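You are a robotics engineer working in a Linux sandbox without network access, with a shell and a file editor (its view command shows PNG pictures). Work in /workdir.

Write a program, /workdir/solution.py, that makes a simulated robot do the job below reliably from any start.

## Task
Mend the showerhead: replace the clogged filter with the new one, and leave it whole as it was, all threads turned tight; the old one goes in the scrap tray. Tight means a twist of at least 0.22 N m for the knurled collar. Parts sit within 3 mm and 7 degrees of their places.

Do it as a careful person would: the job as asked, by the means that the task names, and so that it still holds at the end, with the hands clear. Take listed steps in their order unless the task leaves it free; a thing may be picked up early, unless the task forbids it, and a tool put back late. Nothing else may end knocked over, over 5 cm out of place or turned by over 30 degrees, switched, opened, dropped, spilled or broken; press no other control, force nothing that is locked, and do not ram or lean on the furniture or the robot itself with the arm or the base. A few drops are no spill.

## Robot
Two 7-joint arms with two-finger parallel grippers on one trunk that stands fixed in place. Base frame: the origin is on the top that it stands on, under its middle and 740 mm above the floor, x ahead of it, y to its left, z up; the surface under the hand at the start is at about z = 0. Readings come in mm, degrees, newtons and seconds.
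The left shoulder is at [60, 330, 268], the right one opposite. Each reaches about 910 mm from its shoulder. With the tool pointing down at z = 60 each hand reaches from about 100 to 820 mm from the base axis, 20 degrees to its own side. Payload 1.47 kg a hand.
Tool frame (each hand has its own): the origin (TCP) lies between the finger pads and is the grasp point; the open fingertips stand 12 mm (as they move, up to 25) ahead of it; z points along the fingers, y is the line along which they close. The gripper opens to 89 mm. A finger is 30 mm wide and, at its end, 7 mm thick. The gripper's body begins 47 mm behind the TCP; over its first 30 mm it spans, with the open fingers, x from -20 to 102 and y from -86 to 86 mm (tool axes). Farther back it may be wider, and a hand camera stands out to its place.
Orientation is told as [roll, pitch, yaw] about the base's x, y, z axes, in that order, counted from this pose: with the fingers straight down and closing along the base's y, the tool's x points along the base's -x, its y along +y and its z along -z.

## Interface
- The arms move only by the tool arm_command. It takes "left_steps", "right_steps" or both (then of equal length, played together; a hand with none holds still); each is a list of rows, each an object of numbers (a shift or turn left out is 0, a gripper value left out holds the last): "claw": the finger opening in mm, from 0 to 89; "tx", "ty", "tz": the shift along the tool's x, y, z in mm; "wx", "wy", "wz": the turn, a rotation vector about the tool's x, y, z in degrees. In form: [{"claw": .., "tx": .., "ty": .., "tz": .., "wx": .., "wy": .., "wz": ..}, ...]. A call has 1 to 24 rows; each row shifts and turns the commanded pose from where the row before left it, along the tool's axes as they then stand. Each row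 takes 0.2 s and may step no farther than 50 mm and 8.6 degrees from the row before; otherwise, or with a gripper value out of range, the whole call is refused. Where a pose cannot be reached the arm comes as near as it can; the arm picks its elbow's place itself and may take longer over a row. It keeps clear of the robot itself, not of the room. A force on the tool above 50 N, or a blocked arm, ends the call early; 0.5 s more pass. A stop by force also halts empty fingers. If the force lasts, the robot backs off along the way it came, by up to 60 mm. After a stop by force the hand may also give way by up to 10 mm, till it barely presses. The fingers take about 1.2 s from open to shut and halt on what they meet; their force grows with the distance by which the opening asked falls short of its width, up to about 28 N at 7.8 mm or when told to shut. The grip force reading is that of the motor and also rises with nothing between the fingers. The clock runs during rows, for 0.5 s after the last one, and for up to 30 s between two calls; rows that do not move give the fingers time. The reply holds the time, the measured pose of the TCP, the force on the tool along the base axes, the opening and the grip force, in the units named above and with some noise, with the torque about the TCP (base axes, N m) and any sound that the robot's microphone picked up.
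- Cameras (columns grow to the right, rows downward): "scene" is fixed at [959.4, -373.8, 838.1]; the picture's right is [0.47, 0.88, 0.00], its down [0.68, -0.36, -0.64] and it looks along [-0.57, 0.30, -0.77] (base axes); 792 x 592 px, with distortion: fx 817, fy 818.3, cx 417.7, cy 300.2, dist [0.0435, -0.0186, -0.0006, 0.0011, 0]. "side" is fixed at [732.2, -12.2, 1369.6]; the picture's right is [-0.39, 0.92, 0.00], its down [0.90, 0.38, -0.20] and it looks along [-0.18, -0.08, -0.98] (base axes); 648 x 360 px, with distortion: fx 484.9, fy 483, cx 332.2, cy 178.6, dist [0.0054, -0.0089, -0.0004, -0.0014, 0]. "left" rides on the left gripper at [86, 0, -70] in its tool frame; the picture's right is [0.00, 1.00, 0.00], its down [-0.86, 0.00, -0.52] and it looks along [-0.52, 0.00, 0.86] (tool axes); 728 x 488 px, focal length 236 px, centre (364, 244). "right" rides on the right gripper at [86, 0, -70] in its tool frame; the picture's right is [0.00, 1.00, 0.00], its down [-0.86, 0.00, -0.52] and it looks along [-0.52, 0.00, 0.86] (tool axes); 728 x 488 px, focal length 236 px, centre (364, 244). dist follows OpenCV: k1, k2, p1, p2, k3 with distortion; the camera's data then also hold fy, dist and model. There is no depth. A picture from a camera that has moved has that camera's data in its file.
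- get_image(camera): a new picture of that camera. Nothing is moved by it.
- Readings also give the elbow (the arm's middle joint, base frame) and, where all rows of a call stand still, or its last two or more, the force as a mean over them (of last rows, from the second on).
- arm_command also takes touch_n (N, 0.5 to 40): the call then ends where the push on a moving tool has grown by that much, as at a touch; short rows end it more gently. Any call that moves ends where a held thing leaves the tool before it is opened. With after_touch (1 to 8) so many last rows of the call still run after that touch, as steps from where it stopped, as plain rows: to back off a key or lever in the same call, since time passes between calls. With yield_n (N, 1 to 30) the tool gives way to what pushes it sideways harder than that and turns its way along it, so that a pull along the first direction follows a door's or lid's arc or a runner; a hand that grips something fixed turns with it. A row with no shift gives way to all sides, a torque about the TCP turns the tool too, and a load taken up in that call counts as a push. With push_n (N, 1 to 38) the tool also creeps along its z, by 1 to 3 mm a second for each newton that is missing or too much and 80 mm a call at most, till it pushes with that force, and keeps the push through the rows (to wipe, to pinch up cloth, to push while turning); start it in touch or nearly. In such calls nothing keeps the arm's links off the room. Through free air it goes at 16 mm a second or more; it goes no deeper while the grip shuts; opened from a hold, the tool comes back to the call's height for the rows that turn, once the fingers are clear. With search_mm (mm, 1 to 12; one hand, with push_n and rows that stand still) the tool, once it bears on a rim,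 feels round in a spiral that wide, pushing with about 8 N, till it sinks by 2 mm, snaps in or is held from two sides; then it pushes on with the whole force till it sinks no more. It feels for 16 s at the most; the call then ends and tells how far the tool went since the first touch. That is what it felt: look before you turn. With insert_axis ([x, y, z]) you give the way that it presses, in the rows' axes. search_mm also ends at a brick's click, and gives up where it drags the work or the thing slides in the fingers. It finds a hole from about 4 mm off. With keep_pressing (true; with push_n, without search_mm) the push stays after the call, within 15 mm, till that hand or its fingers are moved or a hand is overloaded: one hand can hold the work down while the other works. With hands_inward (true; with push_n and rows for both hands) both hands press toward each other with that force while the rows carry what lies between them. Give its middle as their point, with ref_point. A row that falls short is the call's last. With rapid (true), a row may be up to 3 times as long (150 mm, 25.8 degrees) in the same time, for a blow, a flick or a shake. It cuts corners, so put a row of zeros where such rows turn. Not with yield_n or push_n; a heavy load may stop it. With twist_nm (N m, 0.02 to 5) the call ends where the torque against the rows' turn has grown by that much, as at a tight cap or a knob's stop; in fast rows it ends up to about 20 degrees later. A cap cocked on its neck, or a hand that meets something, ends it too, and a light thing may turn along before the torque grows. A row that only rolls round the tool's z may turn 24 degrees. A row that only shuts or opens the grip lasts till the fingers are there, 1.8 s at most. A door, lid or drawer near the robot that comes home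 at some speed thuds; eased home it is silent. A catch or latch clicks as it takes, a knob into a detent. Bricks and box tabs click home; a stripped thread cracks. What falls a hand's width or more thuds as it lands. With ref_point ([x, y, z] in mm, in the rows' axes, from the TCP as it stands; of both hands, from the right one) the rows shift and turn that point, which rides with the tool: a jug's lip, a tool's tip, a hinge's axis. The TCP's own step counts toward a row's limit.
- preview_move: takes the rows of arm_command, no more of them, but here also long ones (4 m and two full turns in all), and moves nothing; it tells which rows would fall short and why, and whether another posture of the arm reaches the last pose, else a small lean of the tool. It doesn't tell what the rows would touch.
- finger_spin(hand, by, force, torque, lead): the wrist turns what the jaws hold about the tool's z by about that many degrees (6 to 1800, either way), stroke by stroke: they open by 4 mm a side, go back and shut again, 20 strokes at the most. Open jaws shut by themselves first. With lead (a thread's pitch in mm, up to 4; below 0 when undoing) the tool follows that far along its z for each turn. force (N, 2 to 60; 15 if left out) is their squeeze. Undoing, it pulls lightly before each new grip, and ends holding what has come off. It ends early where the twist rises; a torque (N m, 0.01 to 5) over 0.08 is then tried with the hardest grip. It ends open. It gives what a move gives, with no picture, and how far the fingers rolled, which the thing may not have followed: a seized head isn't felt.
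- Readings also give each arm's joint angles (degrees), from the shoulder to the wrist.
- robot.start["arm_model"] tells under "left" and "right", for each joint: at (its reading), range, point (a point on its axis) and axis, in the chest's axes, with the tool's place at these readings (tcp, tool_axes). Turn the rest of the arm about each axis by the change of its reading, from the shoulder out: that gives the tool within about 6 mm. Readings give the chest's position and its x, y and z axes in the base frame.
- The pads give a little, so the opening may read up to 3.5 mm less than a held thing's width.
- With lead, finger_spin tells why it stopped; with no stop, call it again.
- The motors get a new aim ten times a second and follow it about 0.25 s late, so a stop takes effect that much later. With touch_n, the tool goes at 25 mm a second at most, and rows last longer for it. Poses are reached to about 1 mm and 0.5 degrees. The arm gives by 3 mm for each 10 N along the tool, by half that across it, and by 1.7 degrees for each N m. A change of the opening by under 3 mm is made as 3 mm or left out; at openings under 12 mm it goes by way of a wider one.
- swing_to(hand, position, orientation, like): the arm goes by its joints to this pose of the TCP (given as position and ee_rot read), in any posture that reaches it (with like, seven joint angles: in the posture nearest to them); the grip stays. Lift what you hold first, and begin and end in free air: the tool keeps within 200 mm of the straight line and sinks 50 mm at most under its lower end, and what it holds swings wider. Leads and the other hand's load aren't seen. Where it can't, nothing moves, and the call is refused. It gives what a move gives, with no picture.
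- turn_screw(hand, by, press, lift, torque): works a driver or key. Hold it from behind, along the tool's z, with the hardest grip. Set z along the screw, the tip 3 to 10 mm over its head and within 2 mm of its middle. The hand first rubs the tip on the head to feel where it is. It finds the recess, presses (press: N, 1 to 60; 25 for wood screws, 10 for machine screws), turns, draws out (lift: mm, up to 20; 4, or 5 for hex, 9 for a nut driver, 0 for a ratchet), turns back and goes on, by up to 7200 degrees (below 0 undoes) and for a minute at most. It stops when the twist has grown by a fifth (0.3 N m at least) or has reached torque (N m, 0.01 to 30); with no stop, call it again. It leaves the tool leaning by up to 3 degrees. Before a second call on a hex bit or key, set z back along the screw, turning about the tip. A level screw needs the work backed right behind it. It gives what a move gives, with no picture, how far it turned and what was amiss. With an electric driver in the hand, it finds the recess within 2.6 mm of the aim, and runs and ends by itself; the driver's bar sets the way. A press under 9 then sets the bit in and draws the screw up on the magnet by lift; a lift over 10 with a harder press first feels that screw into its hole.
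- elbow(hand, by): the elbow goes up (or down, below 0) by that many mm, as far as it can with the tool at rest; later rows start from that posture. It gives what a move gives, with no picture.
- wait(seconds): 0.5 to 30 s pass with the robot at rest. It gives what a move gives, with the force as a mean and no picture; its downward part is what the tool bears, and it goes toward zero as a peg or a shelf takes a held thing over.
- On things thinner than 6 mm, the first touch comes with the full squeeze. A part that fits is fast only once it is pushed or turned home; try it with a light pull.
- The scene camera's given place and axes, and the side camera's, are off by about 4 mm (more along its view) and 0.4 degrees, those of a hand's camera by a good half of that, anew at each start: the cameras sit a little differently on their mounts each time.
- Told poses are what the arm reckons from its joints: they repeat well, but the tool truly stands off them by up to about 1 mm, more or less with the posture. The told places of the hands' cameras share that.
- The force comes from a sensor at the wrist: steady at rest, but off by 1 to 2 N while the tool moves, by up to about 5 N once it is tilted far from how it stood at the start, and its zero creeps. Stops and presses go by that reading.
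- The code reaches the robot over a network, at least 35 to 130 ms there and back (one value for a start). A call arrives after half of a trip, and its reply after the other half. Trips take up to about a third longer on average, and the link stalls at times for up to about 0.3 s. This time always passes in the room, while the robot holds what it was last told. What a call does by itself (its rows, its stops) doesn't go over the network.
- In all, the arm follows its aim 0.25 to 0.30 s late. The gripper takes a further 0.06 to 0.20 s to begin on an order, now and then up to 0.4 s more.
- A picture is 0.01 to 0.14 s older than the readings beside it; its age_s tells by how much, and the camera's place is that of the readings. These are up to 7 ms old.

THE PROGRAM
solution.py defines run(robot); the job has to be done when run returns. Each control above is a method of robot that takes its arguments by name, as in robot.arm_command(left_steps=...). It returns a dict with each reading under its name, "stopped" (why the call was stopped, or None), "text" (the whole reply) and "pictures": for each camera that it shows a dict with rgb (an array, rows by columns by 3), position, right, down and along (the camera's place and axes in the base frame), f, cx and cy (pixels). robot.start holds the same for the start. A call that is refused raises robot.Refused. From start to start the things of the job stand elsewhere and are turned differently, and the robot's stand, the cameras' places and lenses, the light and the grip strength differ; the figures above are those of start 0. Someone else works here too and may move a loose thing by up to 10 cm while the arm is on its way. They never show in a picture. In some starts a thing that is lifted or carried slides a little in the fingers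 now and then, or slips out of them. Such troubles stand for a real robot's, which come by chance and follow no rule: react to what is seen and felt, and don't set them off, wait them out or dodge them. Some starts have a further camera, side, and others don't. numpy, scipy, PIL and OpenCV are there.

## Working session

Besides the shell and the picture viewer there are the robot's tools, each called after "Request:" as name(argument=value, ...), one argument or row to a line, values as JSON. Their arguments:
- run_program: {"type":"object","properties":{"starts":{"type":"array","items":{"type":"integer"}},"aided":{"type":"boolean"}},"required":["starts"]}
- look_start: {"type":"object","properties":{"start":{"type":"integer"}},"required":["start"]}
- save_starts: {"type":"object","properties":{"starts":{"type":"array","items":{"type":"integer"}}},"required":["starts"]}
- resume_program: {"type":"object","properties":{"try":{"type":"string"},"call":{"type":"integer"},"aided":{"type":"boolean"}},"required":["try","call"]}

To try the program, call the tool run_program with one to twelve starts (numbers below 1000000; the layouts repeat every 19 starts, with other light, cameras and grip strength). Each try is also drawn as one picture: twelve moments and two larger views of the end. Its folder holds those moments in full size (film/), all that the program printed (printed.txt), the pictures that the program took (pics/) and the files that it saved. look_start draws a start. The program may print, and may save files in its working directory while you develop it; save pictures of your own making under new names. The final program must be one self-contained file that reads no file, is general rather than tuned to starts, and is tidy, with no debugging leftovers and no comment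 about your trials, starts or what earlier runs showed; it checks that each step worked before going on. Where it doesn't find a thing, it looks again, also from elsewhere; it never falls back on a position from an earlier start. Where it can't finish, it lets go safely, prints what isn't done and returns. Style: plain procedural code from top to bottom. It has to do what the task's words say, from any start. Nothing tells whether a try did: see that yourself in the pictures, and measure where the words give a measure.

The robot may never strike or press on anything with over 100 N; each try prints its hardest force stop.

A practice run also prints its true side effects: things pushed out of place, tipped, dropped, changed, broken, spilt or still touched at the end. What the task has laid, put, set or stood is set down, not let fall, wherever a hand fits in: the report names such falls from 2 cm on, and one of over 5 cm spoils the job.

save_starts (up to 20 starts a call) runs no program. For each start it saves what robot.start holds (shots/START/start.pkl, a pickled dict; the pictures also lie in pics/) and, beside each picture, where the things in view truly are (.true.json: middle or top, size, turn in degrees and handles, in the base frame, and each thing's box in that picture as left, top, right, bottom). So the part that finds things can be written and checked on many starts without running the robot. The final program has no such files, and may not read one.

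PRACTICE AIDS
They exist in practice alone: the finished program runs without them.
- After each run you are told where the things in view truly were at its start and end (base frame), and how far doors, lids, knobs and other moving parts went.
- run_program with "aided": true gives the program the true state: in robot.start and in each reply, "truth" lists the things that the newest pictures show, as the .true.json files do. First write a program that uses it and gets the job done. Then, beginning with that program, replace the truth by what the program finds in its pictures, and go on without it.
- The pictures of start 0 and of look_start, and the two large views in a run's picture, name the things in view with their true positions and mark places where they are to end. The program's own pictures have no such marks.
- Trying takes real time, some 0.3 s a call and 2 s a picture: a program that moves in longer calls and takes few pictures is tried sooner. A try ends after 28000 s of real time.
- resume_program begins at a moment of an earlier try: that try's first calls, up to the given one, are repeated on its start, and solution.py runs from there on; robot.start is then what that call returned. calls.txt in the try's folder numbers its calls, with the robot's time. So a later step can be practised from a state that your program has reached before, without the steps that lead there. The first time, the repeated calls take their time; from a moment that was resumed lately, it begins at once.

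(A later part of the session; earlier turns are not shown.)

Request:
run_program(
  starts=[1,3,4,5,6,7],
  aided=true,
)

```text
start 1: the program ran to its end; ended at 269 s after 200 calls; force stops 0; side effects: none; picture: runs/022_start1/film.png
truly, at the start (base frame, mm): new filter middle [210.0, -17.0, 30.0], turned 151.0 degrees; spray face middle [275.0, -250.0, 96.0], turned -90.0 degrees; knurled collar middle [275.0, -250.0, 79.0], turned -90.0 degrees; scrap tray top [257.0, -485.0, 4.0], turned -116.0 degrees; scrap tray middle [257.0, -485.0, 14.0], turned -116.0 degrees; leaflet middle [527.0, -234.0, 133.0], turned -87.0 degrees; tape measure middle [645.0, -530.0, 33.0], turned -3.0 degrees
truly, at the end (base frame, mm): new filter middle [210.0, -17.0, 30.0], turned 151.0 degrees; spray face middle [275.0, -251.0, 96.0], turned -90.0 degrees; knurled collar middle [276.0, -130.0, 10.0], turned 176.0 degrees; scrap tray top [257.0, -485.0, 4.0], turned -116.0 degrees; leaflet middle [527.0, -234.0, 133.0], turned -87.0 degrees
9, 10, 11, 12, 13, 14, 15 (row 6: the arm would meet the other arm; short by 6.0 mm and 0.0 degrees; another posture of the arm reaches the last pose)
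Trouble: the left hand finds no way to [ 155. -178.  110.    0.   -0.   60.].
      preview: left hand would fall short: row 8, 9, 10, 11, 12, 13, 14, 15, 16, 17, 18, 19, 20, 21 (row 8: the arm would meet the other arm; short by 6.0 mm and 0.0 degrees; another posture of the arm reaches the last pose)
      preview: left hand would fall short: row 6, 7, 8, 9, 10, 11, 12, 13, 14, 15, 16, 17, 18, 19 (row 6: the arm would meet the other arm; short by 6.0 mm and 0.0 degrees; another posture of the arm reaches the last pose)
      preview: left hand would fall short: row 7, 8, 9, 10, 11, 12, 13, 14, 15, 16 (row 7: the arm would meet the other arm; short by 6.0 mm and 0.0 degrees; another posture of the arm reaches the last pose)
      preview: left hand would fall short: row 6, 7, 8, 9, 10, 11, 12, 13, 14, 15 (row 6: the arm would meet the other arm; short by 6.0 mm and 0.0 degrees; another posture of the arm reaches the last pose)
Trouble: the left hand finds no way to [ 155. -178.  110.    0.   -0.   60.].
      preview: left hand would fall short: row 8, 9, 10, 11, 12, 13, 14, 15, 16, 17, 18, 19, 20, 21 (row 8: the arm would meet the other arm; short by 6.0 mm and 0.0 degrees; another posture of the arm reaches the last pose)
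      preview: left hand would fall short: row 6, 7, 8, 9, 10, 11, 12, 13, 14, 15, 16, 17, 18, 19 (row 6: the arm would meet the other arm; short by 6.0 mm and 0.0 degrees; another posture of the arm reaches the last pose)
      preview: left hand would fall short: row 7, 8, 9, 10, 11, 12, 13, 14, 15, 16 (row 7: the arm would meet the other arm; short by 6.0 mm and 0.0 degrees; another posture of the arm reaches the last pose)
      preview: left hand would fall short: row 6, 7, 8, 9, 10, 11, 12, 13, 14, 15 (row 6: the arm would meet the other arm; short by 6.0 mm and 0.0 degrees; another posture of the arm reaches the last pose)
Trouble: the left hand finds no way to [ 155. -178.  110.    0.   -0.   60.].
      move [c195 p16 t260] True [275.3, -250.4, 116.0, 0.0, 0.1, 60.2] goal [274.7, -250.5, 0.0, 0.0, 0.0, 60.0] F [-0.1, 0.1, 0.3] T [0.01, 0.02, 0.03] w 44.0 
== [c195 p16 t260] get_clear [] cpu 43
   travel [c200 p16 t269] left [310.0, -70.0, 340.0, 0.0, 0.0, -101.0] off [0.1, 0.5, -0.2, -0.1, 0.1, 0.2] j [69.0, -1.0, -10.0, 100.0, -0.0, 81.0, 138.0] elb 1
END [c200 p16 t269] cpu 43

start 3: the program ran to its end; ended at 583 s after 299 calls; force stops 0; side effects: none; picture: runs/022_start3/film.png
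truly, at the start (base frame, mm): new filter middle [134.0, -16.0, 30.0], turned 70.0 degrees; spray face middle [225.0, 100.0, 96.0], turned -90.0 degrees; knurled collar middle [225.0, 100.0, 79.0], turned -90.0 degrees; scrap tray top [191.0, -160.0, 4.0], turned -115.0 degrees; leaflet middle [507.0, 205.0, 133.0], turned -97.0 degrees; scrap tray middle [191.0, -160.0, 14.0], turned -115.0 degrees; tape measure middle [595.0, -180.0, 33.0], turned -3.0 degrees; small spray bottle trigger middle [645.0, -411.0, 180.0], turned to -0.0 degrees (shut 0.0, open 20.0)
truly, at the end (base frame, mm): spray face middle [225.0, 100.0, 96.0], turned -90.0 degrees; knurled collar middle [225.0, 100.0, 79.0], turned 24.0 degrees; clogged filter middle [192.0, -161.0, 34.0], turned -90.0 degrees; scrap tray top [191.0, -160.0, 4.0], turned -115.0 degrees; small spray bottle trigger middle [645.0, -411.0, 180.0], turned to -0.0 degrees (shut 0.0, open 20.0); small spray bottle middle [635.0, -440.0, 112.0], turned -110.0 degrees; leaflet middle [507.0, 205.0, 133.0], turned -97.0 degrees; scrap tray middle [191.0, -160.0, 14.0], turned -115.0 degrees; tape measure middle [595.0, -180.0, 33.0], turned -3.0 degrees
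truly, parts that move: small spray bottle trigger turns from 0 (shut) to 20 (open) degrees: -0 at the start, -0 to -0 on the way, -0 at the end
.04, 0.01] w 44.0 [225.2, 99.5, 96.7]
   sight [c225 p45 t417] face left [0.77, 0.77] head [225.6, 100.0, 96.3] [-0.0, -0.0, 1.0] TRUE [225.0, 100.0, 96.0] tilt 0 yaw -90.0
   travel [c229 p45 t426] left [298.0, 3.0, 92.0, 0.0, 0.0, 120.0] off [-0.1, -0.1, -0.1, 0.0, 0.1, 0.1] j [64.0, 1.0, -10.0, 141.0, 0.0, 38.0, -6.0] elb 1
   sight [c231 p46 t427] collar left [0.78] table [298.0, 3.5, 10.3] [0.0, -0.01, 1.0] TRUE [298.0, 3.0, 10.0] tilt 0 yaw 34.0
      move [c233 p46 t432] False [297.9, 3.5, 24.0, 0.0, 0.1, 120.0] goal [298.0, 3.5, 24.2, 0.0, 0.0, 120.0] F [-0.2, 0.2, 0.0] T [-0.03, -0.05, 0.0] w 75.8 
   sight [c235 p47 t434] collar left [0.76] table [297.9, 3.0, 10.5] [0.0, -0.01, 1.0] TRUE [298.0, 3.0, 10.0] tilt 0 yaw 34.0
   travel [c239 p47 t442] left [202.0, 139.0, 152.0, 0.0, 0.0, 120.0] off [0.1, -0.1, -0.2, 0.0, -0.2, 0.0] j [61.0, -46.0, -8.0, 167.0, -7.0, 59.0, -1.0] elb 31
   grip  [c241 p48 t443] collar [0.72, 0.72] in hand [0.2, -0.1, 13.8] 0.4 change [-0.1, -0.1, 0.1] -> [202.7, 139.1, 137.7] TRUE [202.0, 139.0, 137.0] tilt 0 yaw 34.0
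   sight [c243 p49 t446] face left [0.76, 0.76] head [225.7, 100.2, 96.2] [-0.0, 0.0, 1.0] TRUE [225.0, 100.0, 96.0] tilt 0 yaw -90.0
      move [c245 p49 t455] True [225.0, 100.4, 99.0, -0.1, 0.5, 119.9] goal [224.7, 100.4, 94.7, 0.0, 0.4, 120.0] F [-0.1, 0.0, 0.5] T [-0.05, -0.01, -0.01] w 57.7 [225.3, 100.2, 85.2]
   sight [c248 p50 t457] collar left [0.6, 0.6] head [225.4, 99.9, 85.0] [-0.0, -0.0, 1.0] TRUE [225.0, 100.0, 85.0] tilt 0 yaw 34.0
   travel [c252 p50 t464] left [225.0, 100.0, 154.0, 0.0, 0.0, 120.0] off [-0.2, 0.1, 0.0, 0.0, 0.1, -0.1] j [63.0, -33.0, -9.0, 159.0, -6.0, 54.0, -1.0] elb 25
      move [c253 p50 t467] False [224.7, 100.4, 98.6, 0.0, 0.1, 120.0] goal [225.0, 100.2, 98.9, 0.0, 0.0, 120.0] F [-0.2, 0.2, -0.2] T [-0.03, -0.03, 0.01] w 68.1 
      move [c283 p50 t563] True [225.3, 99.7, 92.1, 0.1, 0.1, 103.2] goal [225.0, 100.2, 91.3, 0.0, 0.0, 0.0] F [0.2, 0.0, 0.3] T [-0.12, 0.14, -0.24] w 55.9 
   down True [0.7] 79 [225.3 100.2  78.3] TRUE [225.0, 100.0, 79.0] tilt 0 yaw 24.0 TRUE [225.0, 100.0, 96.0] tilt 0 yaw -90.0
The collar is tightened with 0.44 N m.
== [c297 p51 t578] get_clear [] cpu 80
   travel [c299 p51 t582] left [360.0, -20.0, 340.0, 0.0, 0.0, 138.0] off [1.3, 1.0, -0.2, 0.1, 0.1, 0.6] j [56.0, -4.0, -7.0, 103.0, -0.0, 81.0, 9.0] elb 2
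The new filter is in, the showerhead is whole and tight, and the clogged filter is in the scrap tray.
END [c299 p51 t582] cpu 80

start 4: the program ran to its end; ended at 334 s after 183 calls; force stops 0; side effects: none; picture: runs/022_start4/film.png
truly, at the start (base frame, mm): new filter middle [191.0, 242.0, 30.0], turned -161.0 degrees; spray face middle [225.0, 50.0, 96.0], turned -90.0 degrees; knurled collar middle [225.0, 50.0, 79.0], turned -90.0 degrees; scrap tray top [156.0, -106.0, 4.0], turned -72.0 degrees; leaflet middle [488.0, 51.0, 133.0], turned -86.0 degrees; scrap tray middle [156.0, -106.0, 14.0], turned -72.0 degrees; tape measure middle [595.0, -230.0, 33.0], turned -3.0 degrees
truly, at the end (base frame, mm): new filter middle [191.0, 242.0, 30.0], turned -161.0 degrees; diffuser disc middle [224.0, 50.0, 102.0], turned -90.0 degrees; spray face middle [347.0, 30.0, 15.0], turned -12.0 degrees; knurled collar middle [297.0, 146.0, 10.0], turned 25.0 degrees; clogged filter middle [225.0, 50.0, 74.0], turned -90.0 degrees; scrap tray top [156.0, -106.0, 4.0], turned -72.0 degrees; leaflet middle [488.0, 51.0, 133.0], turned -86.0 degrees
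ight hand would fall short: row 15, 16, 17, 18, 19, 20, 21, 22, 23, 24 (row 15: the arm would meet the other arm; short by 12.0 mm and 4.0 degrees; another posture of the arm reaches the last pose)
Trouble: the right hand finds no way to [ -16.  216.  113.    0.    3. -300.].
      preview: right hand would fall short: row 17, 18, 19, 20, 21, 22, 23, 24 (row 17: the arm would meet the other arm; short by 3.0 mm and 1.0 degrees; another posture of the arm reaches the last pose)
      preview: right hand would fall short: row 15, 16, 17, 18, 19, 20, 21, 22, 23, 24 (row 15: the arm would meet the other arm; short by 8.0 mm and 3.0 degrees; another posture of the arm reaches the last pose)
      preview: right hand would fall short: row 17, 18, 19, 20, 21, 22, 23, 24 (row 17: the arm would meet the other arm; short by 12.0 mm and 4.0 degrees; another posture of the arm reaches the last pose)
      preview: right hand would fall short: row 15, 16, 17, 18, 19, 20, 21, 22, 23, 24 (row 15: the arm would meet the other arm; short by 12.0 mm and 4.0 degrees; another posture of the arm reaches the last pose)
Trouble: the right hand finds no way to [ -16.  216.  113.    0.    3. -300.].
      preview: right hand would fall short: row 17, 18, 19, 20, 21, 22, 23, 24 (row 17: the arm would meet the other arm; short by 3.0 mm and 1.0 degrees; another posture of the arm reaches the last pose)
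      preview: right hand would fall short: row 15, 16, 17, 18, 19, 20, 21, 22, 23, 24 (row 15: the arm would meet the other arm; short by 8.0 mm and 3.0 degrees; another posture of the arm reaches the last pose)
      preview: right hand would fall short: row 17, 18, 19, 20, 21, 22, 23, 24 (row 17: the arm would meet the other arm; short by 12.0 mm and 4.0 degrees; another posture of the arm reaches the last pose)
      preview: right hand would fall short: row 15, 16, 17, 18, 19, 20, 21, 22, 23, 24 (row 15: the arm would meet the other arm; short by 12.0 mm and 4.0 degrees; another posture of the arm reaches the last pose)
Trouble: the right hand finds no way to [ -16.  216.  113.    0.    3. -300.].
      move [c179 p28 t327] True [346.5, 28.9, 35.9, -0.3, 2.9, -120.4] goal [346.4, 28.5, 0.0, -0.1, 3.0, -120.2] F [0.0, -0.4, -0.4] T [0.07, -0.01, 0.01] w 43.5 
== [c179 p28 t327] get_clear [] cpu 61
   travel [c183 p28 t334] right [410.0, 70.0, 340.0, 0.0, 0.0, -174.0] off [0.5, -0.1, 0.4, 0.0, 0.0, 0.1] j [70.0, 12.0, -25.0, 85.0, 5.0, 84.0, 39.0] elb 18
END [c183 p28 t334] cpu 61

start 5: the program ran to its end; ended at 545 s after 280 calls; force stops 0; side effects: none; picture: runs/022_start5/film.png
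truly, at the start (base frame, mm): new filter middle [147.0, 178.0, 30.0], turned -47.0 degrees; spray face middle [225.0, -100.0, 96.0], turned -90.0 degrees; knurled collar middle [225.0, -100.0, 79.0], turned -90.0 degrees; scrap tray top [254.0, -310.0, 4.0], turned -88.0 degrees; scrap tray middle [254.0, -310.0, 14.0], turned -88.0 degrees; leaflet middle [548.0, -103.0, 133.0], turned -82.0 degrees; tape measure middle [595.0, -380.0, 33.0], turned -3.0 degrees
truly, at the end (base frame, mm): new filter middle [225.0, -101.0, 74.0], turned -47.0 degrees; spray face middle [226.0, -100.0, 96.0], turned -90.0 degrees; knurled collar middle [225.0, -100.0, 79.0], turned 27.0 degrees; clogged filter middle [256.0, -311.0, 34.0], turned -88.0 degrees; scrap tray top [254.0, -310.0, 4.0], turned -88.0 degrees; small spray bottle trigger middle [646.0, -611.0, 180.0], turned to -0.0 degrees (shut 0.0, open 20.0); tape measure middle [595.0, -380.0, 33.0], turned -3.0 degrees
truly, parts that move: small spray bottle trigger turns from 0 (shut) to 20 (open) degrees: -0 at the start, -0 to -0 on the way, -0 at the end
4, 96.6]
   sight [c211 p40 t382] face left [0.74, 0.74] head [226.9, -99.8, 96.3] [-0.0, -0.01, 1.0] TRUE [226.0, -101.0, 96.0] tilt 0 yaw -90.0
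   travel [c215 p40 t389] left [322.0, -173.0, 92.0, 0.0, 0.0, 120.0] off [-0.1, -0.1, 0.2, -0.1, 0.1, 0.1] j [49.0, 28.0, 16.0, 104.0, -10.0, 50.0, 9.0] elb 30
   sight [c217 p41 t390] collar left [0.83] table [322.5, -171.8, 10.3] [0.01, -0.01, 1.0] TRUE [322.0, -173.0, 10.0] tilt 0 yaw 36.0
      move [c219 p41 t396] False [322.7, -172.4, 24.3, -0.1, 0.1, 120.1] goal [322.5, -171.8, 24.3, 0.0, 0.0, 120.0] F [-0.6, -0.1, 0.0] T [0.02, -0.1, 0.0] w 76.0 
   sight [c221 p42 t397] collar left [0.75] table [322.5, -172.3, 10.4] [0.0, -0.01, 1.0] TRUE [322.0, -173.0, 10.0] tilt 0 yaw 36.0
   travel [c225 p42 t406] left [203.0, -60.0, 152.0, 0.0, 1.0, 120.0] off [0.1, -0.3, 0.0, 0.1, 0.0, 0.0] j [48.0, -5.0, 22.0, 136.0, 3.0, 48.0, 8.0] elb 10
   grip  [c227 p43 t407] collar [0.6, 0.6] in hand [-0.4, -0.1, 14.4] 0.8 change [-0.2, -0.1, 0.2] -> [203.3, -60.4, 137.8] TRUE [203.0, -61.0, 137.0] tilt 1 yaw 36.0
   sight [c229 p44 t409] face left [0.77, 0.77] head [226.5, -99.8, 96.1] [0.0, -0.0, 1.0] TRUE [226.0, -101.0, 96.0] tilt 0 yaw -90.0
      move [c231 p44 t418] True [225.9, -99.8, 99.7, -0.2, 0.9, 120.1] goal [225.7, -99.4, 95.4, 0.0, 0.8, 120.1] F [-0.3, -0.2, 0.9] T [0.08, 0.01, 0.0] w 57.7 [226.0, -99.5, 85.3]
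   sight [c234 p45 t421] collar left [0.62, 0.61] head [225.9, -99.4, 85.0] [0.0, -0.01, 1.0] TRUE [225.0, -100.0, 85.0] tilt 0 yaw 36.0
   travel [c238 p45 t427] left [226.0, -99.0, 154.0, 0.0, 0.0, 120.0] off [0.2, -0.1, 0.0, 0.0, 0.1, 0.1] j [47.0, 4.0, 22.0, 126.0, -2.0, 50.0, 10.0] elb 7
      move [c239 p45 t430] False [226.0, -98.8, 98.7, 0.0, 0.2, 120.1] goal [225.7, -99.1, 98.9, 0.0, 0.0, 120.0] F [-0.3, 0.1, 0.0] T [0.0, -0.06, 0.01] w 67.6 
      move [c269 p45 t529] True [225.4, -98.8, 92.5, 0.0, -0.2, 103.3] goal [225.7, -99.1, 91.3, 0.0, 0.0, 0.0] F [-0.4, -0.2, 0.7] T [0.02, -0.02, -0.39] w 56.0 
   down True [0.65] 79 [225.7 -99.1  78.5] TRUE [225.0, -100.0, 79.0] tilt 0 yaw 27.0 TRUE [226.0, -100.0, 96.0] tilt 0 yaw -90.0
The collar is tightened with 0.41 N m.
== [c277 p46 t538] get_clear [] cpu 71
   travel [c280 p46 t545] left [210.0, 80.0, 340.0, 0.0, 0.0, -85.0] off [-1.4, -0.4, -0.2, 0.1, -0.1, 0.5] j [13.0, -45.0, 30.0, 130.0, 21.0, 91.0, 131.0] elb 151
The new filter is in, the showerhead is whole and tight, and the clogged filter is in the scrap tray.
END [c280 p46 t545] cpu 71

start 6: the program ran to its end; ended at 312 s after 208 calls; force stops 0; side effects: none; picture: runs/022_start6/film.png
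truly, at the start (base frame, mm): new filter middle [221.0, 326.0, 30.0], turned -173.0 degrees; spray face middle [175.0, 0.0, 96.0], turned -90.0 degrees; knurled collar middle [175.0, 0.0, 79.0], turned -90.0 degrees; scrap tray top [91.0, -195.0, 4.0], turned -107.0 degrees; leaflet middle [463.0, 129.0, 133.0], turned -75.0 degrees; tape measure middle [545.0, -280.0, 33.0], turned -3.0 degrees; scrap tray middle [91.0, -195.0, 14.0], turned -107.0 degrees
truly, at the end (base frame, mm): new filter middle [221.0, 326.0, 30.0], turned -173.0 degrees; diffuser disc middle [270.0, 144.0, 5.0], turned -100.0 degrees; spray face middle [295.0, 47.0, 15.0], turned -90.0 degrees; knurled collar middle [247.0, -96.0, 10.0], turned 31.0 degrees; clogged filter middle [224.0, -217.0, 30.0], turned -90.0 degrees; scrap tray top [91.0, -195.0, 4.0], turned -107.0 degrees; scrap tray middle [91.0, -195.0, 14.0], turned -107.0 degrees; tape measure middle [545.0, -280.0, 33.0], turned -3.0 degrees
truly, parts that move: small spray bottle trigger turns from 0 (shut) to 20 (open) degrees: -0 at the start, -0 to -0 on the way, -0 at the end
d fall short: row 20, 21, 22, 23, 24 (row 20: the arm would meet the other arm; short by 12.0 mm and 6.0 degrees; no clear posture reaches the last pose from here; it does with the tool turned by [-28.0, -10.0, 0.0] degrees about the base axes)
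      preview: left hand would fall short: row 18, 19, 20, 21, 22, 23, 24 (row 18: the arm would meet the other arm; short by 9.0 mm and 4.0 degrees; no clear posture reaches the last pose from here; it does with the tool turned by [-28.0, -10.0, 0.0] degrees about the base axes)
      preview: left hand would fall short: row 19, 20, 21, 22, 23, 24 (row 19: the arm would meet the other arm; short by 11.0 mm and 5.0 degrees; no clear posture reaches the last pose from here; it does with the tool turned by [-28.0, -10.0, 0.0] degrees about the base axes)
Trouble: the left hand finds no way to [  92. -192.  138.    0.    0.  200.].
Stopped, as the left hand finds no way to [  92. -192.  138.    0.    0.  200.]. Not done: putting the clogged filter in the scrap tray; putting the showerhead together with the new filter.
== [c194 p25 t272] bring ['old filter', 'table'] cpu 52
   travel [c196 p25 t295] left [223.0, -216.0, 138.0, 0.0, 0.0, 60.0] off [0.2, 0.5, -0.0, -0.1, -0.0, 0.0] j [66.0, 24.0, 8.0, 101.0, -4.0, 55.0, -44.0] elb 13
   grip  [c198 p26 t296] old filter [0.72, 0.72] in hand [-0.4, -0.1, 33.8] 0.2 change [-0.7, -0.1, 0.7] -> [223.5, -214.8, 104.5] TRUE [223.0, -216.0, 105.0] tilt 0 yaw -90.0
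      move [c200 p26 t302] True [223.8, -215.7, 63.3, -0.2, 0.2, 60.0] goal [223.1, -215.5, 53.2, 0.0, 0.2, 60.0] F [-0.3, 0.1, 0.8] T [-0.06, -0.07, -0.02] w 33.9 [224.1, -215.6, 29.5]
   sight [c203 p27 t305] old filter left [0.78] table [223.9, -215.8, 29.9] [-0.0, -0.0, 1.0] TRUE [224.0, -217.0, 30.0] tilt 0 yaw -90.0
== [c204 p27 t307] get_clear [] cpu 55
      preview: left hand would fall short: row 7, 8, 9, 10, 11, 12, 13, 14, 15, 16, 17, 18, 19, 20, 21, 22, 23, 24 (row 7: the arm would meet the other arm; short by 16.0 mm and 0.0 degrees; another posture of the arm reaches the last pose)
      preview: left hand would fall short: row 6, 7, 8, 9, 10, 11, 12, 13, 14, 15, 16, 17, 18, 19, 20, 21, 22, 23, 24 (row 6: the arm would meet the other arm; short by 6.0 mm and 0.0 degrees; another posture of the arm reaches the last pose)
   travel [c208 p27 t312] left [60.0, -120.0, 340.0, 0.0, 0.0, 46.0] off [-0.3, 0.9, -0.4, -0.2, -0.1, 0.0] j [71.0, -6.0, 18.0, 105.0, 2.0, 81.0, -45.0] elb 10
END [c208 p27 t312] cpu 56

start 7: the program ran to its end; ended at 548 s after 280 calls; force stops 0; side effects: none; picture: runs/022_start7/film.png
truly, at the start (base frame, mm): new filter middle [227.0, -132.0, 30.0], turned -139.0 degrees; spray face middle [500.0, -75.0, 96.0], turned 0.0 degrees; knurled collar middle [500.0, -75.0, 79.0], turned 0.0 degrees; scrap tray top [696.0, -61.0, 4.0], turned 12.0 degrees; leaflet middle [394.0, 130.0, 133.0], turned -1.0 degrees
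truly, at the end (base frame, mm): new filter middle [500.0, -75.0, 74.0], turned -139.0 degrees; diffuser disc middle [500.0, -76.0, 102.0], turned 0.0 degrees; spray face middle [500.0, -75.0, 96.0], turned 0.0 degrees; knurled collar middle [500.0, -75.0, 79.0], turned 111.0 degrees; clogged filter middle [695.0, -62.0, 34.0], turned 0.0 degrees; scrap tray top [696.0, -61.0, 4.0], turned 12.0 degrees; leaflet middle [394.0, 130.0, 133.0], turned -1.0 degrees
.5, 96.7]
   sight [c210 p40 t388] face right [0.79, 0.79] head [500.4, -74.0, 96.3] [-0.0, -0.0, 1.0] TRUE [500.0, -74.0, 96.0] tilt 0 yaw 0.0
   travel [c214 p40 t397] right [404.0, -171.0, 92.0, 0.0, 0.0, -180.0] off [0.2, 0.3, -0.1, 0.1, 0.0, 0.0] j [18.0, -4.0, 7.0, 146.0, 1.0, 37.0, 24.0] elb 3
   sight [c216 p41 t398] collar right [0.74] table [403.7, -170.1, 10.2] [0.0, 0.0, 1.0] TRUE [403.0, -171.0, 10.0] tilt 0 yaw 120.0
      move [c218 p41 t404] False [403.5, -170.2, 24.4, 0.1, 0.0, -180.0] goal [403.7, -170.1, 24.2, 0.0, 0.0, -180.0] F [0.0, -0.1, -0.3] T [0.03, 0.01, 0.0] w 76.0 
   sight [c220 p42 t405] collar right [0.77] table [403.9, -170.6, 10.3] [-0.0, 0.0, 1.0] TRUE [403.0, -171.0, 10.0] tilt 0 yaw 120.0
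   travel [c224 p42 t413] right [454.0, -75.0, 152.0, 0.0, -0.0, -180.0] off [-0.3, 0.4, -0.1, 0.1, 0.1, 0.0] j [21.0, 5.0, 12.0, 124.0, -2.0, 51.0, 34.0] elb 5
   grip  [c226 p43 t414] collar [0.67, 0.67] in hand [0.3, -0.2, 14.1] -0.0 change [-0.1, -0.2, -0.0] -> [454.3, -74.3, 138.2] TRUE [454.0, -75.0, 138.0] tilt 0 yaw 120.0
   sight [c228 p44 t417] face right [0.83] head [500.3, -73.8, 96.3] [0.0, -0.0, 1.0] TRUE [500.0, -74.0, 96.0] tilt 0 yaw 0.0
      move [c230 p44 t425] True [499.8, -74.9, 99.2, 0.1, 0.1, -180.1] goal [499.5, -74.9, 95.1, 0.0, -0.0, -180.0] F [0.3, -0.2, 0.2] T [0.06, 0.04, -0.01] w 58.0 [500.1, -74.7, 85.1]
   sight [c233 p45 t427] collar right [0.6, 0.61] head [500.2, -74.9, 84.9] [0.01, -0.0, 1.0] TRUE [500.0, -75.0, 85.0] tilt 0 yaw 120.0
   travel [c237 p45 t434] right [500.0, -75.0, 154.0, 0.0, 0.0, 180.0] off [0.0, -0.0, 0.0, -0.1, -0.2, -0.1] j [20.0, 12.0, 11.0, 115.0, -2.0, 53.0, 32.0] elb 10
      move [c238 p45 t437] False [499.7, -74.8, 99.0, 0.1, 0.0, -180.1] goal [499.8, -74.7, 98.9, 0.0, 0.0, 180.0] F [0.1, -0.2, -0.4] T [0.05, 0.01, 0.0] w 68.0 
      move [c268 p45 t533] True [500.0, -74.9, 92.6, 0.2, 0.1, -183.5] goal [499.8, -74.7, 91.3, 0.0, 0.0, 60.0] F [0.7, 0.3, -0.2] T [-0.01, -0.02, -0.11] w 58.0 
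   down True [0.74] 79 [500.  -74.6  78.8] TRUE [500.0, -75.0, 79.0] tilt 0 yaw 111.0 TRUE [500.0, -75.0, 96.0] tilt 0 yaw 0.0
The collar is tightened with 0.41 N m.
== [c277 p46 t542] get_clear [] cpu 69
   travel [c280 p46 t548] right [410.0, -230.0, 340.0, 0.0, 0.0, 60.0] off [0.4, -0.1, 0.0, -0.1, 0.0, 0.3] j [9.0, -22.0, 6.0, 120.0, 2.0, 82.0, 133.0] elb 13
The new filter is in, the showerhead is whole and tight, and the clogged filter is in the scrap tray.
END [c280 p46 t548] cpu 70
```

```bash
cd /workdir; for s in 1 4 6; do echo "######## $s"; grep -E "^==|travel|make_way|hand |Trouble|preview|extra" runs/022_start$s/printed.txt | grep -v "in hand" | cut -c1-200 | awk '/preview/{n++; if(n>2) next} /Trouble/{t++; if(t>4) next} {print}' | head -45; done
```

```text
######## 1
== [c0 p0 t0] survey [] cpu 1
   travel [c2 p0 t8] left [310.0, -120.0, 420.0, 0.0, 0.0, 131.0] off [-0.2, -0.1, 0.3, 0.0, 0.1, -0.0] j [49.0, 12.0, 14.0, 71.0, -3.0, 98.0, 14.0] elb 9
   make_way left [610.0, 180.0, 340.0, 0.0, -0.0, 232.0]
   travel [c8 p0 t27] right [60.0, -30.0, 340.0, 0.0, 0.0, -49.0] off [0.0, -0.1, -0.4, 0.1, -0.1, -0.1] j [54.0, -40.0, 25.0, 129.0, 15.0, 88.0, -58.0] elb 108
== [c12 p4 t27] search ['new filter'] cpu 12
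== [c16 p8 t27] choose_hand [] cpu 15
   hand left [  0. 120.] [-50.0, 180.0]
== [c16 p8 t27] calibrate [] cpu 17
   make_way right [260.0, -530.0, 340.0, 0.0, -0.0, 87.0]
   travel [c24 p8 t60] left [274.0, -250.0, 160.0, 0.0, 0.0, -50.0] off [-0.0, -0.2, 0.0, 0.0, 0.1, -0.1] j [46.0, 37.0, 33.0, 83.0, -21.0, 67.0, -148.0] elb 62
== [c39 p13 t80] bring ['collar', 'table'] cpu 20
   travel [c43 p13 t89] left [275.0, -250.0, 148.0, 0.0, 0.0, 0.0] off [-0.3, -0.0, -0.0, 0.0, 0.0, 0.1] j [55.0, 34.0, 19.0, 85.0, -12.0, 63.0, -103.0] elb 34
      preview: left hand would fall short: row 22, 23, 24 (row 22: the arm would meet the other arm; short by 5.0 mm and 0.0 degrees; no clear posture reaches the last pose from here; it does with the
      preview: left hand would fall short: row 16, 17 (row 16: the arm would meet the other arm; short by 9.0 mm and 0.0 degrees; no clear posture reaches the last pose from here; it does with the too
Trouble: the left hand finds no way to [ 155. -202.   99.    0.    0.  120.].
Trouble: the left hand finds no way to [ 155. -202.   99.    0.    0.  120.].
Trouble: the left hand finds no way to [ 155. -202.   99.    0.    0.  120.].
Trouble: the left hand finds no way to [ 155. -202.   99.    0.    0.  120.].
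   make_way right [160.0, -880.0, 340.0, -0.0, 0.0, 80.0]
   travel [c104 p13 t207] left [275.0, -130.0, 99.0, 0.0, 0.0, 260.0] off [0.1, 0.0, -0.1, -0.1, -0.1, 0.1] j [87.0, 18.0, -23.0, 118.0, 10.0, 46.0, 138.0] elb 32
== [c112 p15 t219] bring ['face', 'table'] cpu 28
   travel [c116 p15 t228] left [275.0, -250.0, 156.0, 0.0, 0.0, 60.0] off [-0.0, -0.2, -0.2, -0.1, -0.1, 0.1] j [66.0, 33.0, 6.0, 84.0, -4.0, 64.0, -48.0] elb 10
Stopped, as the left hand finds no way to [ 155. -202.  110.    0.   -0.  220.]. Not done: taking the spray face off; taking the diffuser disc off; putting the clogged filter in the scrap tray; puttin
== [c182 p16 t237] bring ['face', 'table'] cpu 40
== [c195 p16 t260] get_clear [] cpu 43
   travel [c200 p16 t269] left [310.0, -70.0, 340.0, 0.0, 0.0, -101.0] off [0.1, 0.5, -0.2, -0.1, 0.1, 0.2] j [69.0, -1.0, -10.0, 100.0, -0.0, 81.0, 138.0] elb 1
######## 4
== [c0 p0 t0] survey [] cpu 1
   travel [c4 p0 t13] left [260.0, 230.0, 420.0, 0.0, 0.0, -137.0] off [-0.2, 0.1, 0.4, 0.1, 0.1, -0.1] j [-48.0, -61.0, 27.0, 118.0, 27.0, 117.0, 22.0] elb 274
   travel [c7 p0 t19] right [310.0, -80.0, 340.0, 0.0, 0.0, -174.0] off [0.2, 0.4, -0.2, 0.0, 0.1, -0.1] j [20.0, -26.0, 19.0, 122.0, 8.0, 83.0, 31.0] elb 51
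== [c11 p4 t19] search ['new filter'] cpu 11
== [c15 p8 t19] choose_hand [] cpu 14
   hand right [100. 220.] [80.0, 280.0]
== [c15 p8 t19] calibrate [] cpu 16
   travel [c18 p8 t36] right [230.0, 48.0, 160.0, 0.0, 0.0, 80.0] off [-0.1, 0.4, 0.2, 0.1, 0.0, -0.1] j [-0.0, -12.0, 64.0, 134.0, 14.0, 52.0, 155.0] elb 58
== [c33 p13 t55] bring ['collar', 'table'] cpu 19
   travel [c37 p13 t63] right [225.0, 50.0, 148.0, 0.0, 0.0, 100.0] off [0.5, -0.4, 0.2, 0.0, -0.1, 0.0] j [-23.0, -44.0, 80.0, 132.0, 49.0, 67.0, 109.0] elb 216
   make_way left [360.0, 430.0, 420.0, 0.0, 0.0, 250.0]
   travel [c77 p13 t177] right [297.0, 146.0, 99.0, 0.0, 0.0, 220.0] off [0.3, 0.2, -0.6, 0.0, -0.1, 0.0] j [16.0, 33.0, 53.0, 111.0, -32.0, 53.0, 45.0] elb 110
== [c85 p15 t189] bring ['face', 'table'] cpu 23
   travel [c89 p15 t195] right [225.0, 50.0, 156.0, 0.0, 0.0, 160.0] off [-0.6, -0.1, -0.2, -0.1, 0.1, -0.1] j [54.0, -5.0, 13.0, 136.0, 1.0, 49.0, 86.0] elb 6
   travel [c97 p16 t208] right [297.0, -46.0, 110.0, 0.0, 0.0, -200.0] off [0.1, -0.3, -0.1, -0.1, 0.0, 0.1] j [45.0, -8.0, 5.0, 147.0, 0.0, 40.0, 70.0] elb 4
Trouble: the face has slid in the fingers.
   travel [c102 p17 t213] right [299.0, -47.0, 113.0, 0.0, 3.0, -200.0] off [-0.2, 0.2, 0.2, -0.1, -0.0, 0.1] j [45.0, -9.0, 6.0, 148.0, -3.0, 40.0, 73.0] elb 5
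Trouble: something lies on the place.
   travel [c106 p18 t222] right [108.0, 145.0, 114.0, 0.0, 3.0, -200.0] off [0.5, 0.2, -0.4, -0.1, -0.0, 0.0] j [62.0, 12.0, 24.0, 124.0, -10.0, 47.0, 113.0] elb 23
Trouble: something lies on the place.
   travel [c111 p19 t231] right [300.0, -119.0, 113.0, 0.0, 3.0, -200.0] off [-0.5, 0.2, 0.1, 0.0, -0.0, 0.0] j [45.0, -20.0, -2.0, 158.0, -5.0, 41.0, 67.0] elb 3
Trouble: something lies on the place.
      preview: right hand would fall short: row 21, 22, 23, 24 (row 21: the arm would meet the other arm; short by 10.0 mm and 3.0 degrees; another posture of the arm reaches the last pose)
      preview: right hand would fall short: row 21, 22, 23, 24 (row 21: the arm would meet the other arm; short by 19.0 mm and 6.0 degrees; another posture of the arm reaches the last pose)
   travel [c119 p20 t241] right [34.0, 148.0, 113.0, 0.0, 3.0, -120.0] off [0.6, 0.2, -0.4, -0.1, 0.0, -0.2] j [73.0, 10.0, 21.0, 127.0, -8.0, 42.0, 40.0] elb 17
   travel [c128 p21 t251] right [323.0, -191.0, 113.0, 0.0, 3.0, -200.0] off [-0.2, -0.1, 0.2, -0.1, 0.1, 0.0] j [36.0, -25.0, -8.0, 162.0, -8.0, 41.0, 56.0] elb 16
   travel [c132 p22 t260] right [299.0, 265.0, 113.0, 0.0, 3.0, -220.0] off [0.5, 0.3, -0.7, -0.1, 0.0, -0.1] j [61.0, 42.0, 11.0, 77.0, -12.0, 63.0, 116.0] elb 21
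   travel [c138 p23 t271] right [345.0, -264.0, 113.0, 0.0, 3.0, -260.0] off [0.3, 0.2, 0.8, 0.1, 0.2, 0.0] j [28.0, -25.0, -14.0, 160.0, -13.0, 45.0, 105.0] elb 30
   travel [c143 p24 t284] right [175.0, 168.0, 113.0, 0.0, 3.0, -320.0] off [0.4, -0.2, 0.3, -0.1, 0.1, -0.1] j [100.0, 19.0, -26.0, 114.0, 13.0, 52.0, -152.0] elb 36
   travel [c148 p25 t295] right [415.0, -284.0, 114.0, 0.0, 3.0, -40.0] off [-0.4, -0.7, -0.1, 0.0, -0.1, 0.0] j [64.0, -18.0, -58.0, 147.0, -18.0, 46.0, -119.0] elb 79
   travel [c153 p26 t302] right [488.0, -307.0, 113.0, 0.0, 3.0, -80.0] off [0.0, 0.3, -0.3, 0.1, -0.1, 0.0] j [55.0, 4.0, -53.0, 135.0, 9.0, 43.0, -105.0] elb 16
   travel [c158 p27 t312] right [346.0, 28.0, 113.0, 0.0, 3.0, -120.0] off [0.1, 0.4, 0.2, -0.2, -0.1, -0.1] j [70.0, 6.0, -18.0, 131.0, 4.0, 40.0, -12.0] elb 9
   make_way left [610.0, 580.0, 340.0, 0.0, 0.0, 234.0]
Stopped, as the right hand finds no way to [  11.  219.  113.    0.    3. -160.]. Not done: taking the spray face off; taking the diffuser disc off; putting the clogged filter in the scrap tray; putti
== [c166 p28 t320] bring ['face', 'table'] cpu 58
== [c179 p28 t327] get_clear [] cpu 61
   travel [c183 p28 t334] right [410.0, 70.0, 340.0, 0.0, 0.0, -174.0] off [0.5, -0.1, 0.4, 0.0, 0.0, 0.1] j [70.0, 12.0, -25.0, 85.0, 5.0, 84.0, 39.0] elb 18
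######## 6
== [c0 p0 t0] survey [] cpu 1
   travel [c4 p0 t12] left [310.0, 130.0, 340.0, 0.0, 0.0, -171.0] off [-0.1, -0.3, 0.2, 0.0, -0.1, 0.1] j [18.0, -32.0, 15.0, 127.0, 8.0, 85.0, 40.0] elb 52
   travel [c7 p0 t18] right [310.0, -80.0, 340.0, 0.0, 0.0, -174.0] off [-0.1, 0.2, 0.0, 0.2, 0.0, -0.0] j [20.0, -26.0, 20.0, 122.0, 8.0, 83.0, 31.0] elb 52
== [c11 p4 t18] search ['new filter'] cpu 12
== [c15 p8 t18] choose_hand [] cpu 15
   hand left [  0. 120.] [-50.0, 180.0]
== [c15 p8 t18] calibrate [] cpu 17
   make_way right [360.0, -280.0, 420.0, 0.0, 0.0, -237.0]
   travel [c21 p8 t44] left [176.0, 2.0, 160.0, 0.0, 0.0, -50.0] off [-0.3, 0.3, 0.1, -0.1, 0.2, -0.2] j [77.0, -19.0, -6.0, 148.0, -2.0, 51.0, -158.0] elb 11
== [c36 p13 t64] bring ['collar', 'table'] cpu 21
   travel [c40 p13 t73] left [175.0, 0.0, 148.0, 0.0, 0.0, 0.0] off [-0.1, 0.3, -0.3, 0.0, 0.0, 0.1] j [80.0, -17.0, -9.0, 148.0, -4.0, 48.0, -106.0] elb 14
   travel [c76 p13 t179] left [247.0, -96.0, 99.0, 0.0, 0.0, 120.0] off [-0.1, 0.1, -0.1, -0.1, 0.0, -0.1] j [61.0, 10.0, 5.0, 128.0, -1.0, 42.0, 7.0] elb 5
== [c84 p15 t191] bring ['face', 'table'] cpu 24
   travel [c87 p15 t196] left [175.0, 0.0, 156.0, 0.0, 0.0, 60.0] off [-0.3, -0.2, -0.4, -0.1, -0.1, 0.1] j [66.0, -18.0, 5.0, 148.0, 2.0, 50.0, -50.0] elb 8
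   travel [c95 p16 t209] left [295.0, 48.0, 110.0, 0.0, -0.0, 60.0] off [-0.0, 0.1, -0.5, 0.0, 0.1, -0.1] j [59.0, -8.0, -8.0, 148.0, -2.0, 41.0, -68.0] elb 7
== [c103 p18 t222] bring ['disc', 'table'] cpu 31
   travel [c106 p18 t227] left [175.0, 0.0, 162.0, 0.0, 0.0, 60.0] off [-0.1, 0.0, 0.1, 0.1, 0.1, 0.1] j [65.0, -18.0, 6.0, 147.0, 3.0, 52.0, -51.0] elb 9
   travel [c114 p19 t239] left [271.0, 145.0, 101.0, 0.0, 0.0, 60.0] off [-0.0, -0.4, 0.2, -0.1, -0.1, -0.1] j [53.0, -26.0, -13.0, 164.0, -9.0, 41.0, -72.0] elb 28
Trouble: the disc slipped out of the fingers.
== [c124 p24 t251] bring ['old filter', 'tray'] cpu 38
   travel [c127 p24 t261] left [175.0, 0.0, 150.0, 0.0, 0.0, 60.0] off [-0.1, 0.2, 0.1, -0.1, 0.1, 0.1] j [64.0, -17.0, 6.0, 148.0, 2.0, 49.0, -51.0] elb 9
      preview: left hand would fall short: row 14, 15, 16, 17, 18, 19, 20, 21, 22, 23, 24 (row 14: the arm would meet the other arm; short by 7.0 mm and 1.0 degrees; no clear posture reaches the last 
      preview: left hand would fall short: row 13, 14, 15, 16, 17, 18, 19, 20, 21, 22, 23, 24 (row 13: the arm would meet the other arm; short by 17.0 mm and 1.0 degrees; no clear posture reaches the 
Trouble: the left hand finds no way to [  92. -192.  138.    0.    0.   40.].
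Trouble: the left hand finds no way to [  92. -192.  138.    0.    0.   40.].
Trouble: the left hand finds no way to [  92. -192.  138.    0.    0.   40.].
Stopped, as the left hand finds no way to [  92. -192.  138.    0.    0.  200.]. Not done: putting the clogged filter in the scrap tray; putting the showerhead together with the new filter.
== [c194 p25 t272] bring ['old filter', 'table'] cpu 52
   travel [c196 p25 t295] left [223.0, -216.0, 138.0, 0.0, 0.0, 60.0] off [0.2, 0.5, -0.0, -0.1, -0.0, 0.0] j [66.0, 24.0, 8.0, 101.0, -4.0, 55.0, -44.0] elb 13
== [c204 p27 t307] get_clear [] cpu 55
   travel [c208 p27 t312] left [60.0, -120.0, 340.0, 0.0, 0.0, 46.0] off [-0.3, 0.9, -0.4, -0.2, -0.1, 0.0] j [71.0, -6.0, 18.0, 105.0, 2.0, 81.0, -45.0] elb 10
```

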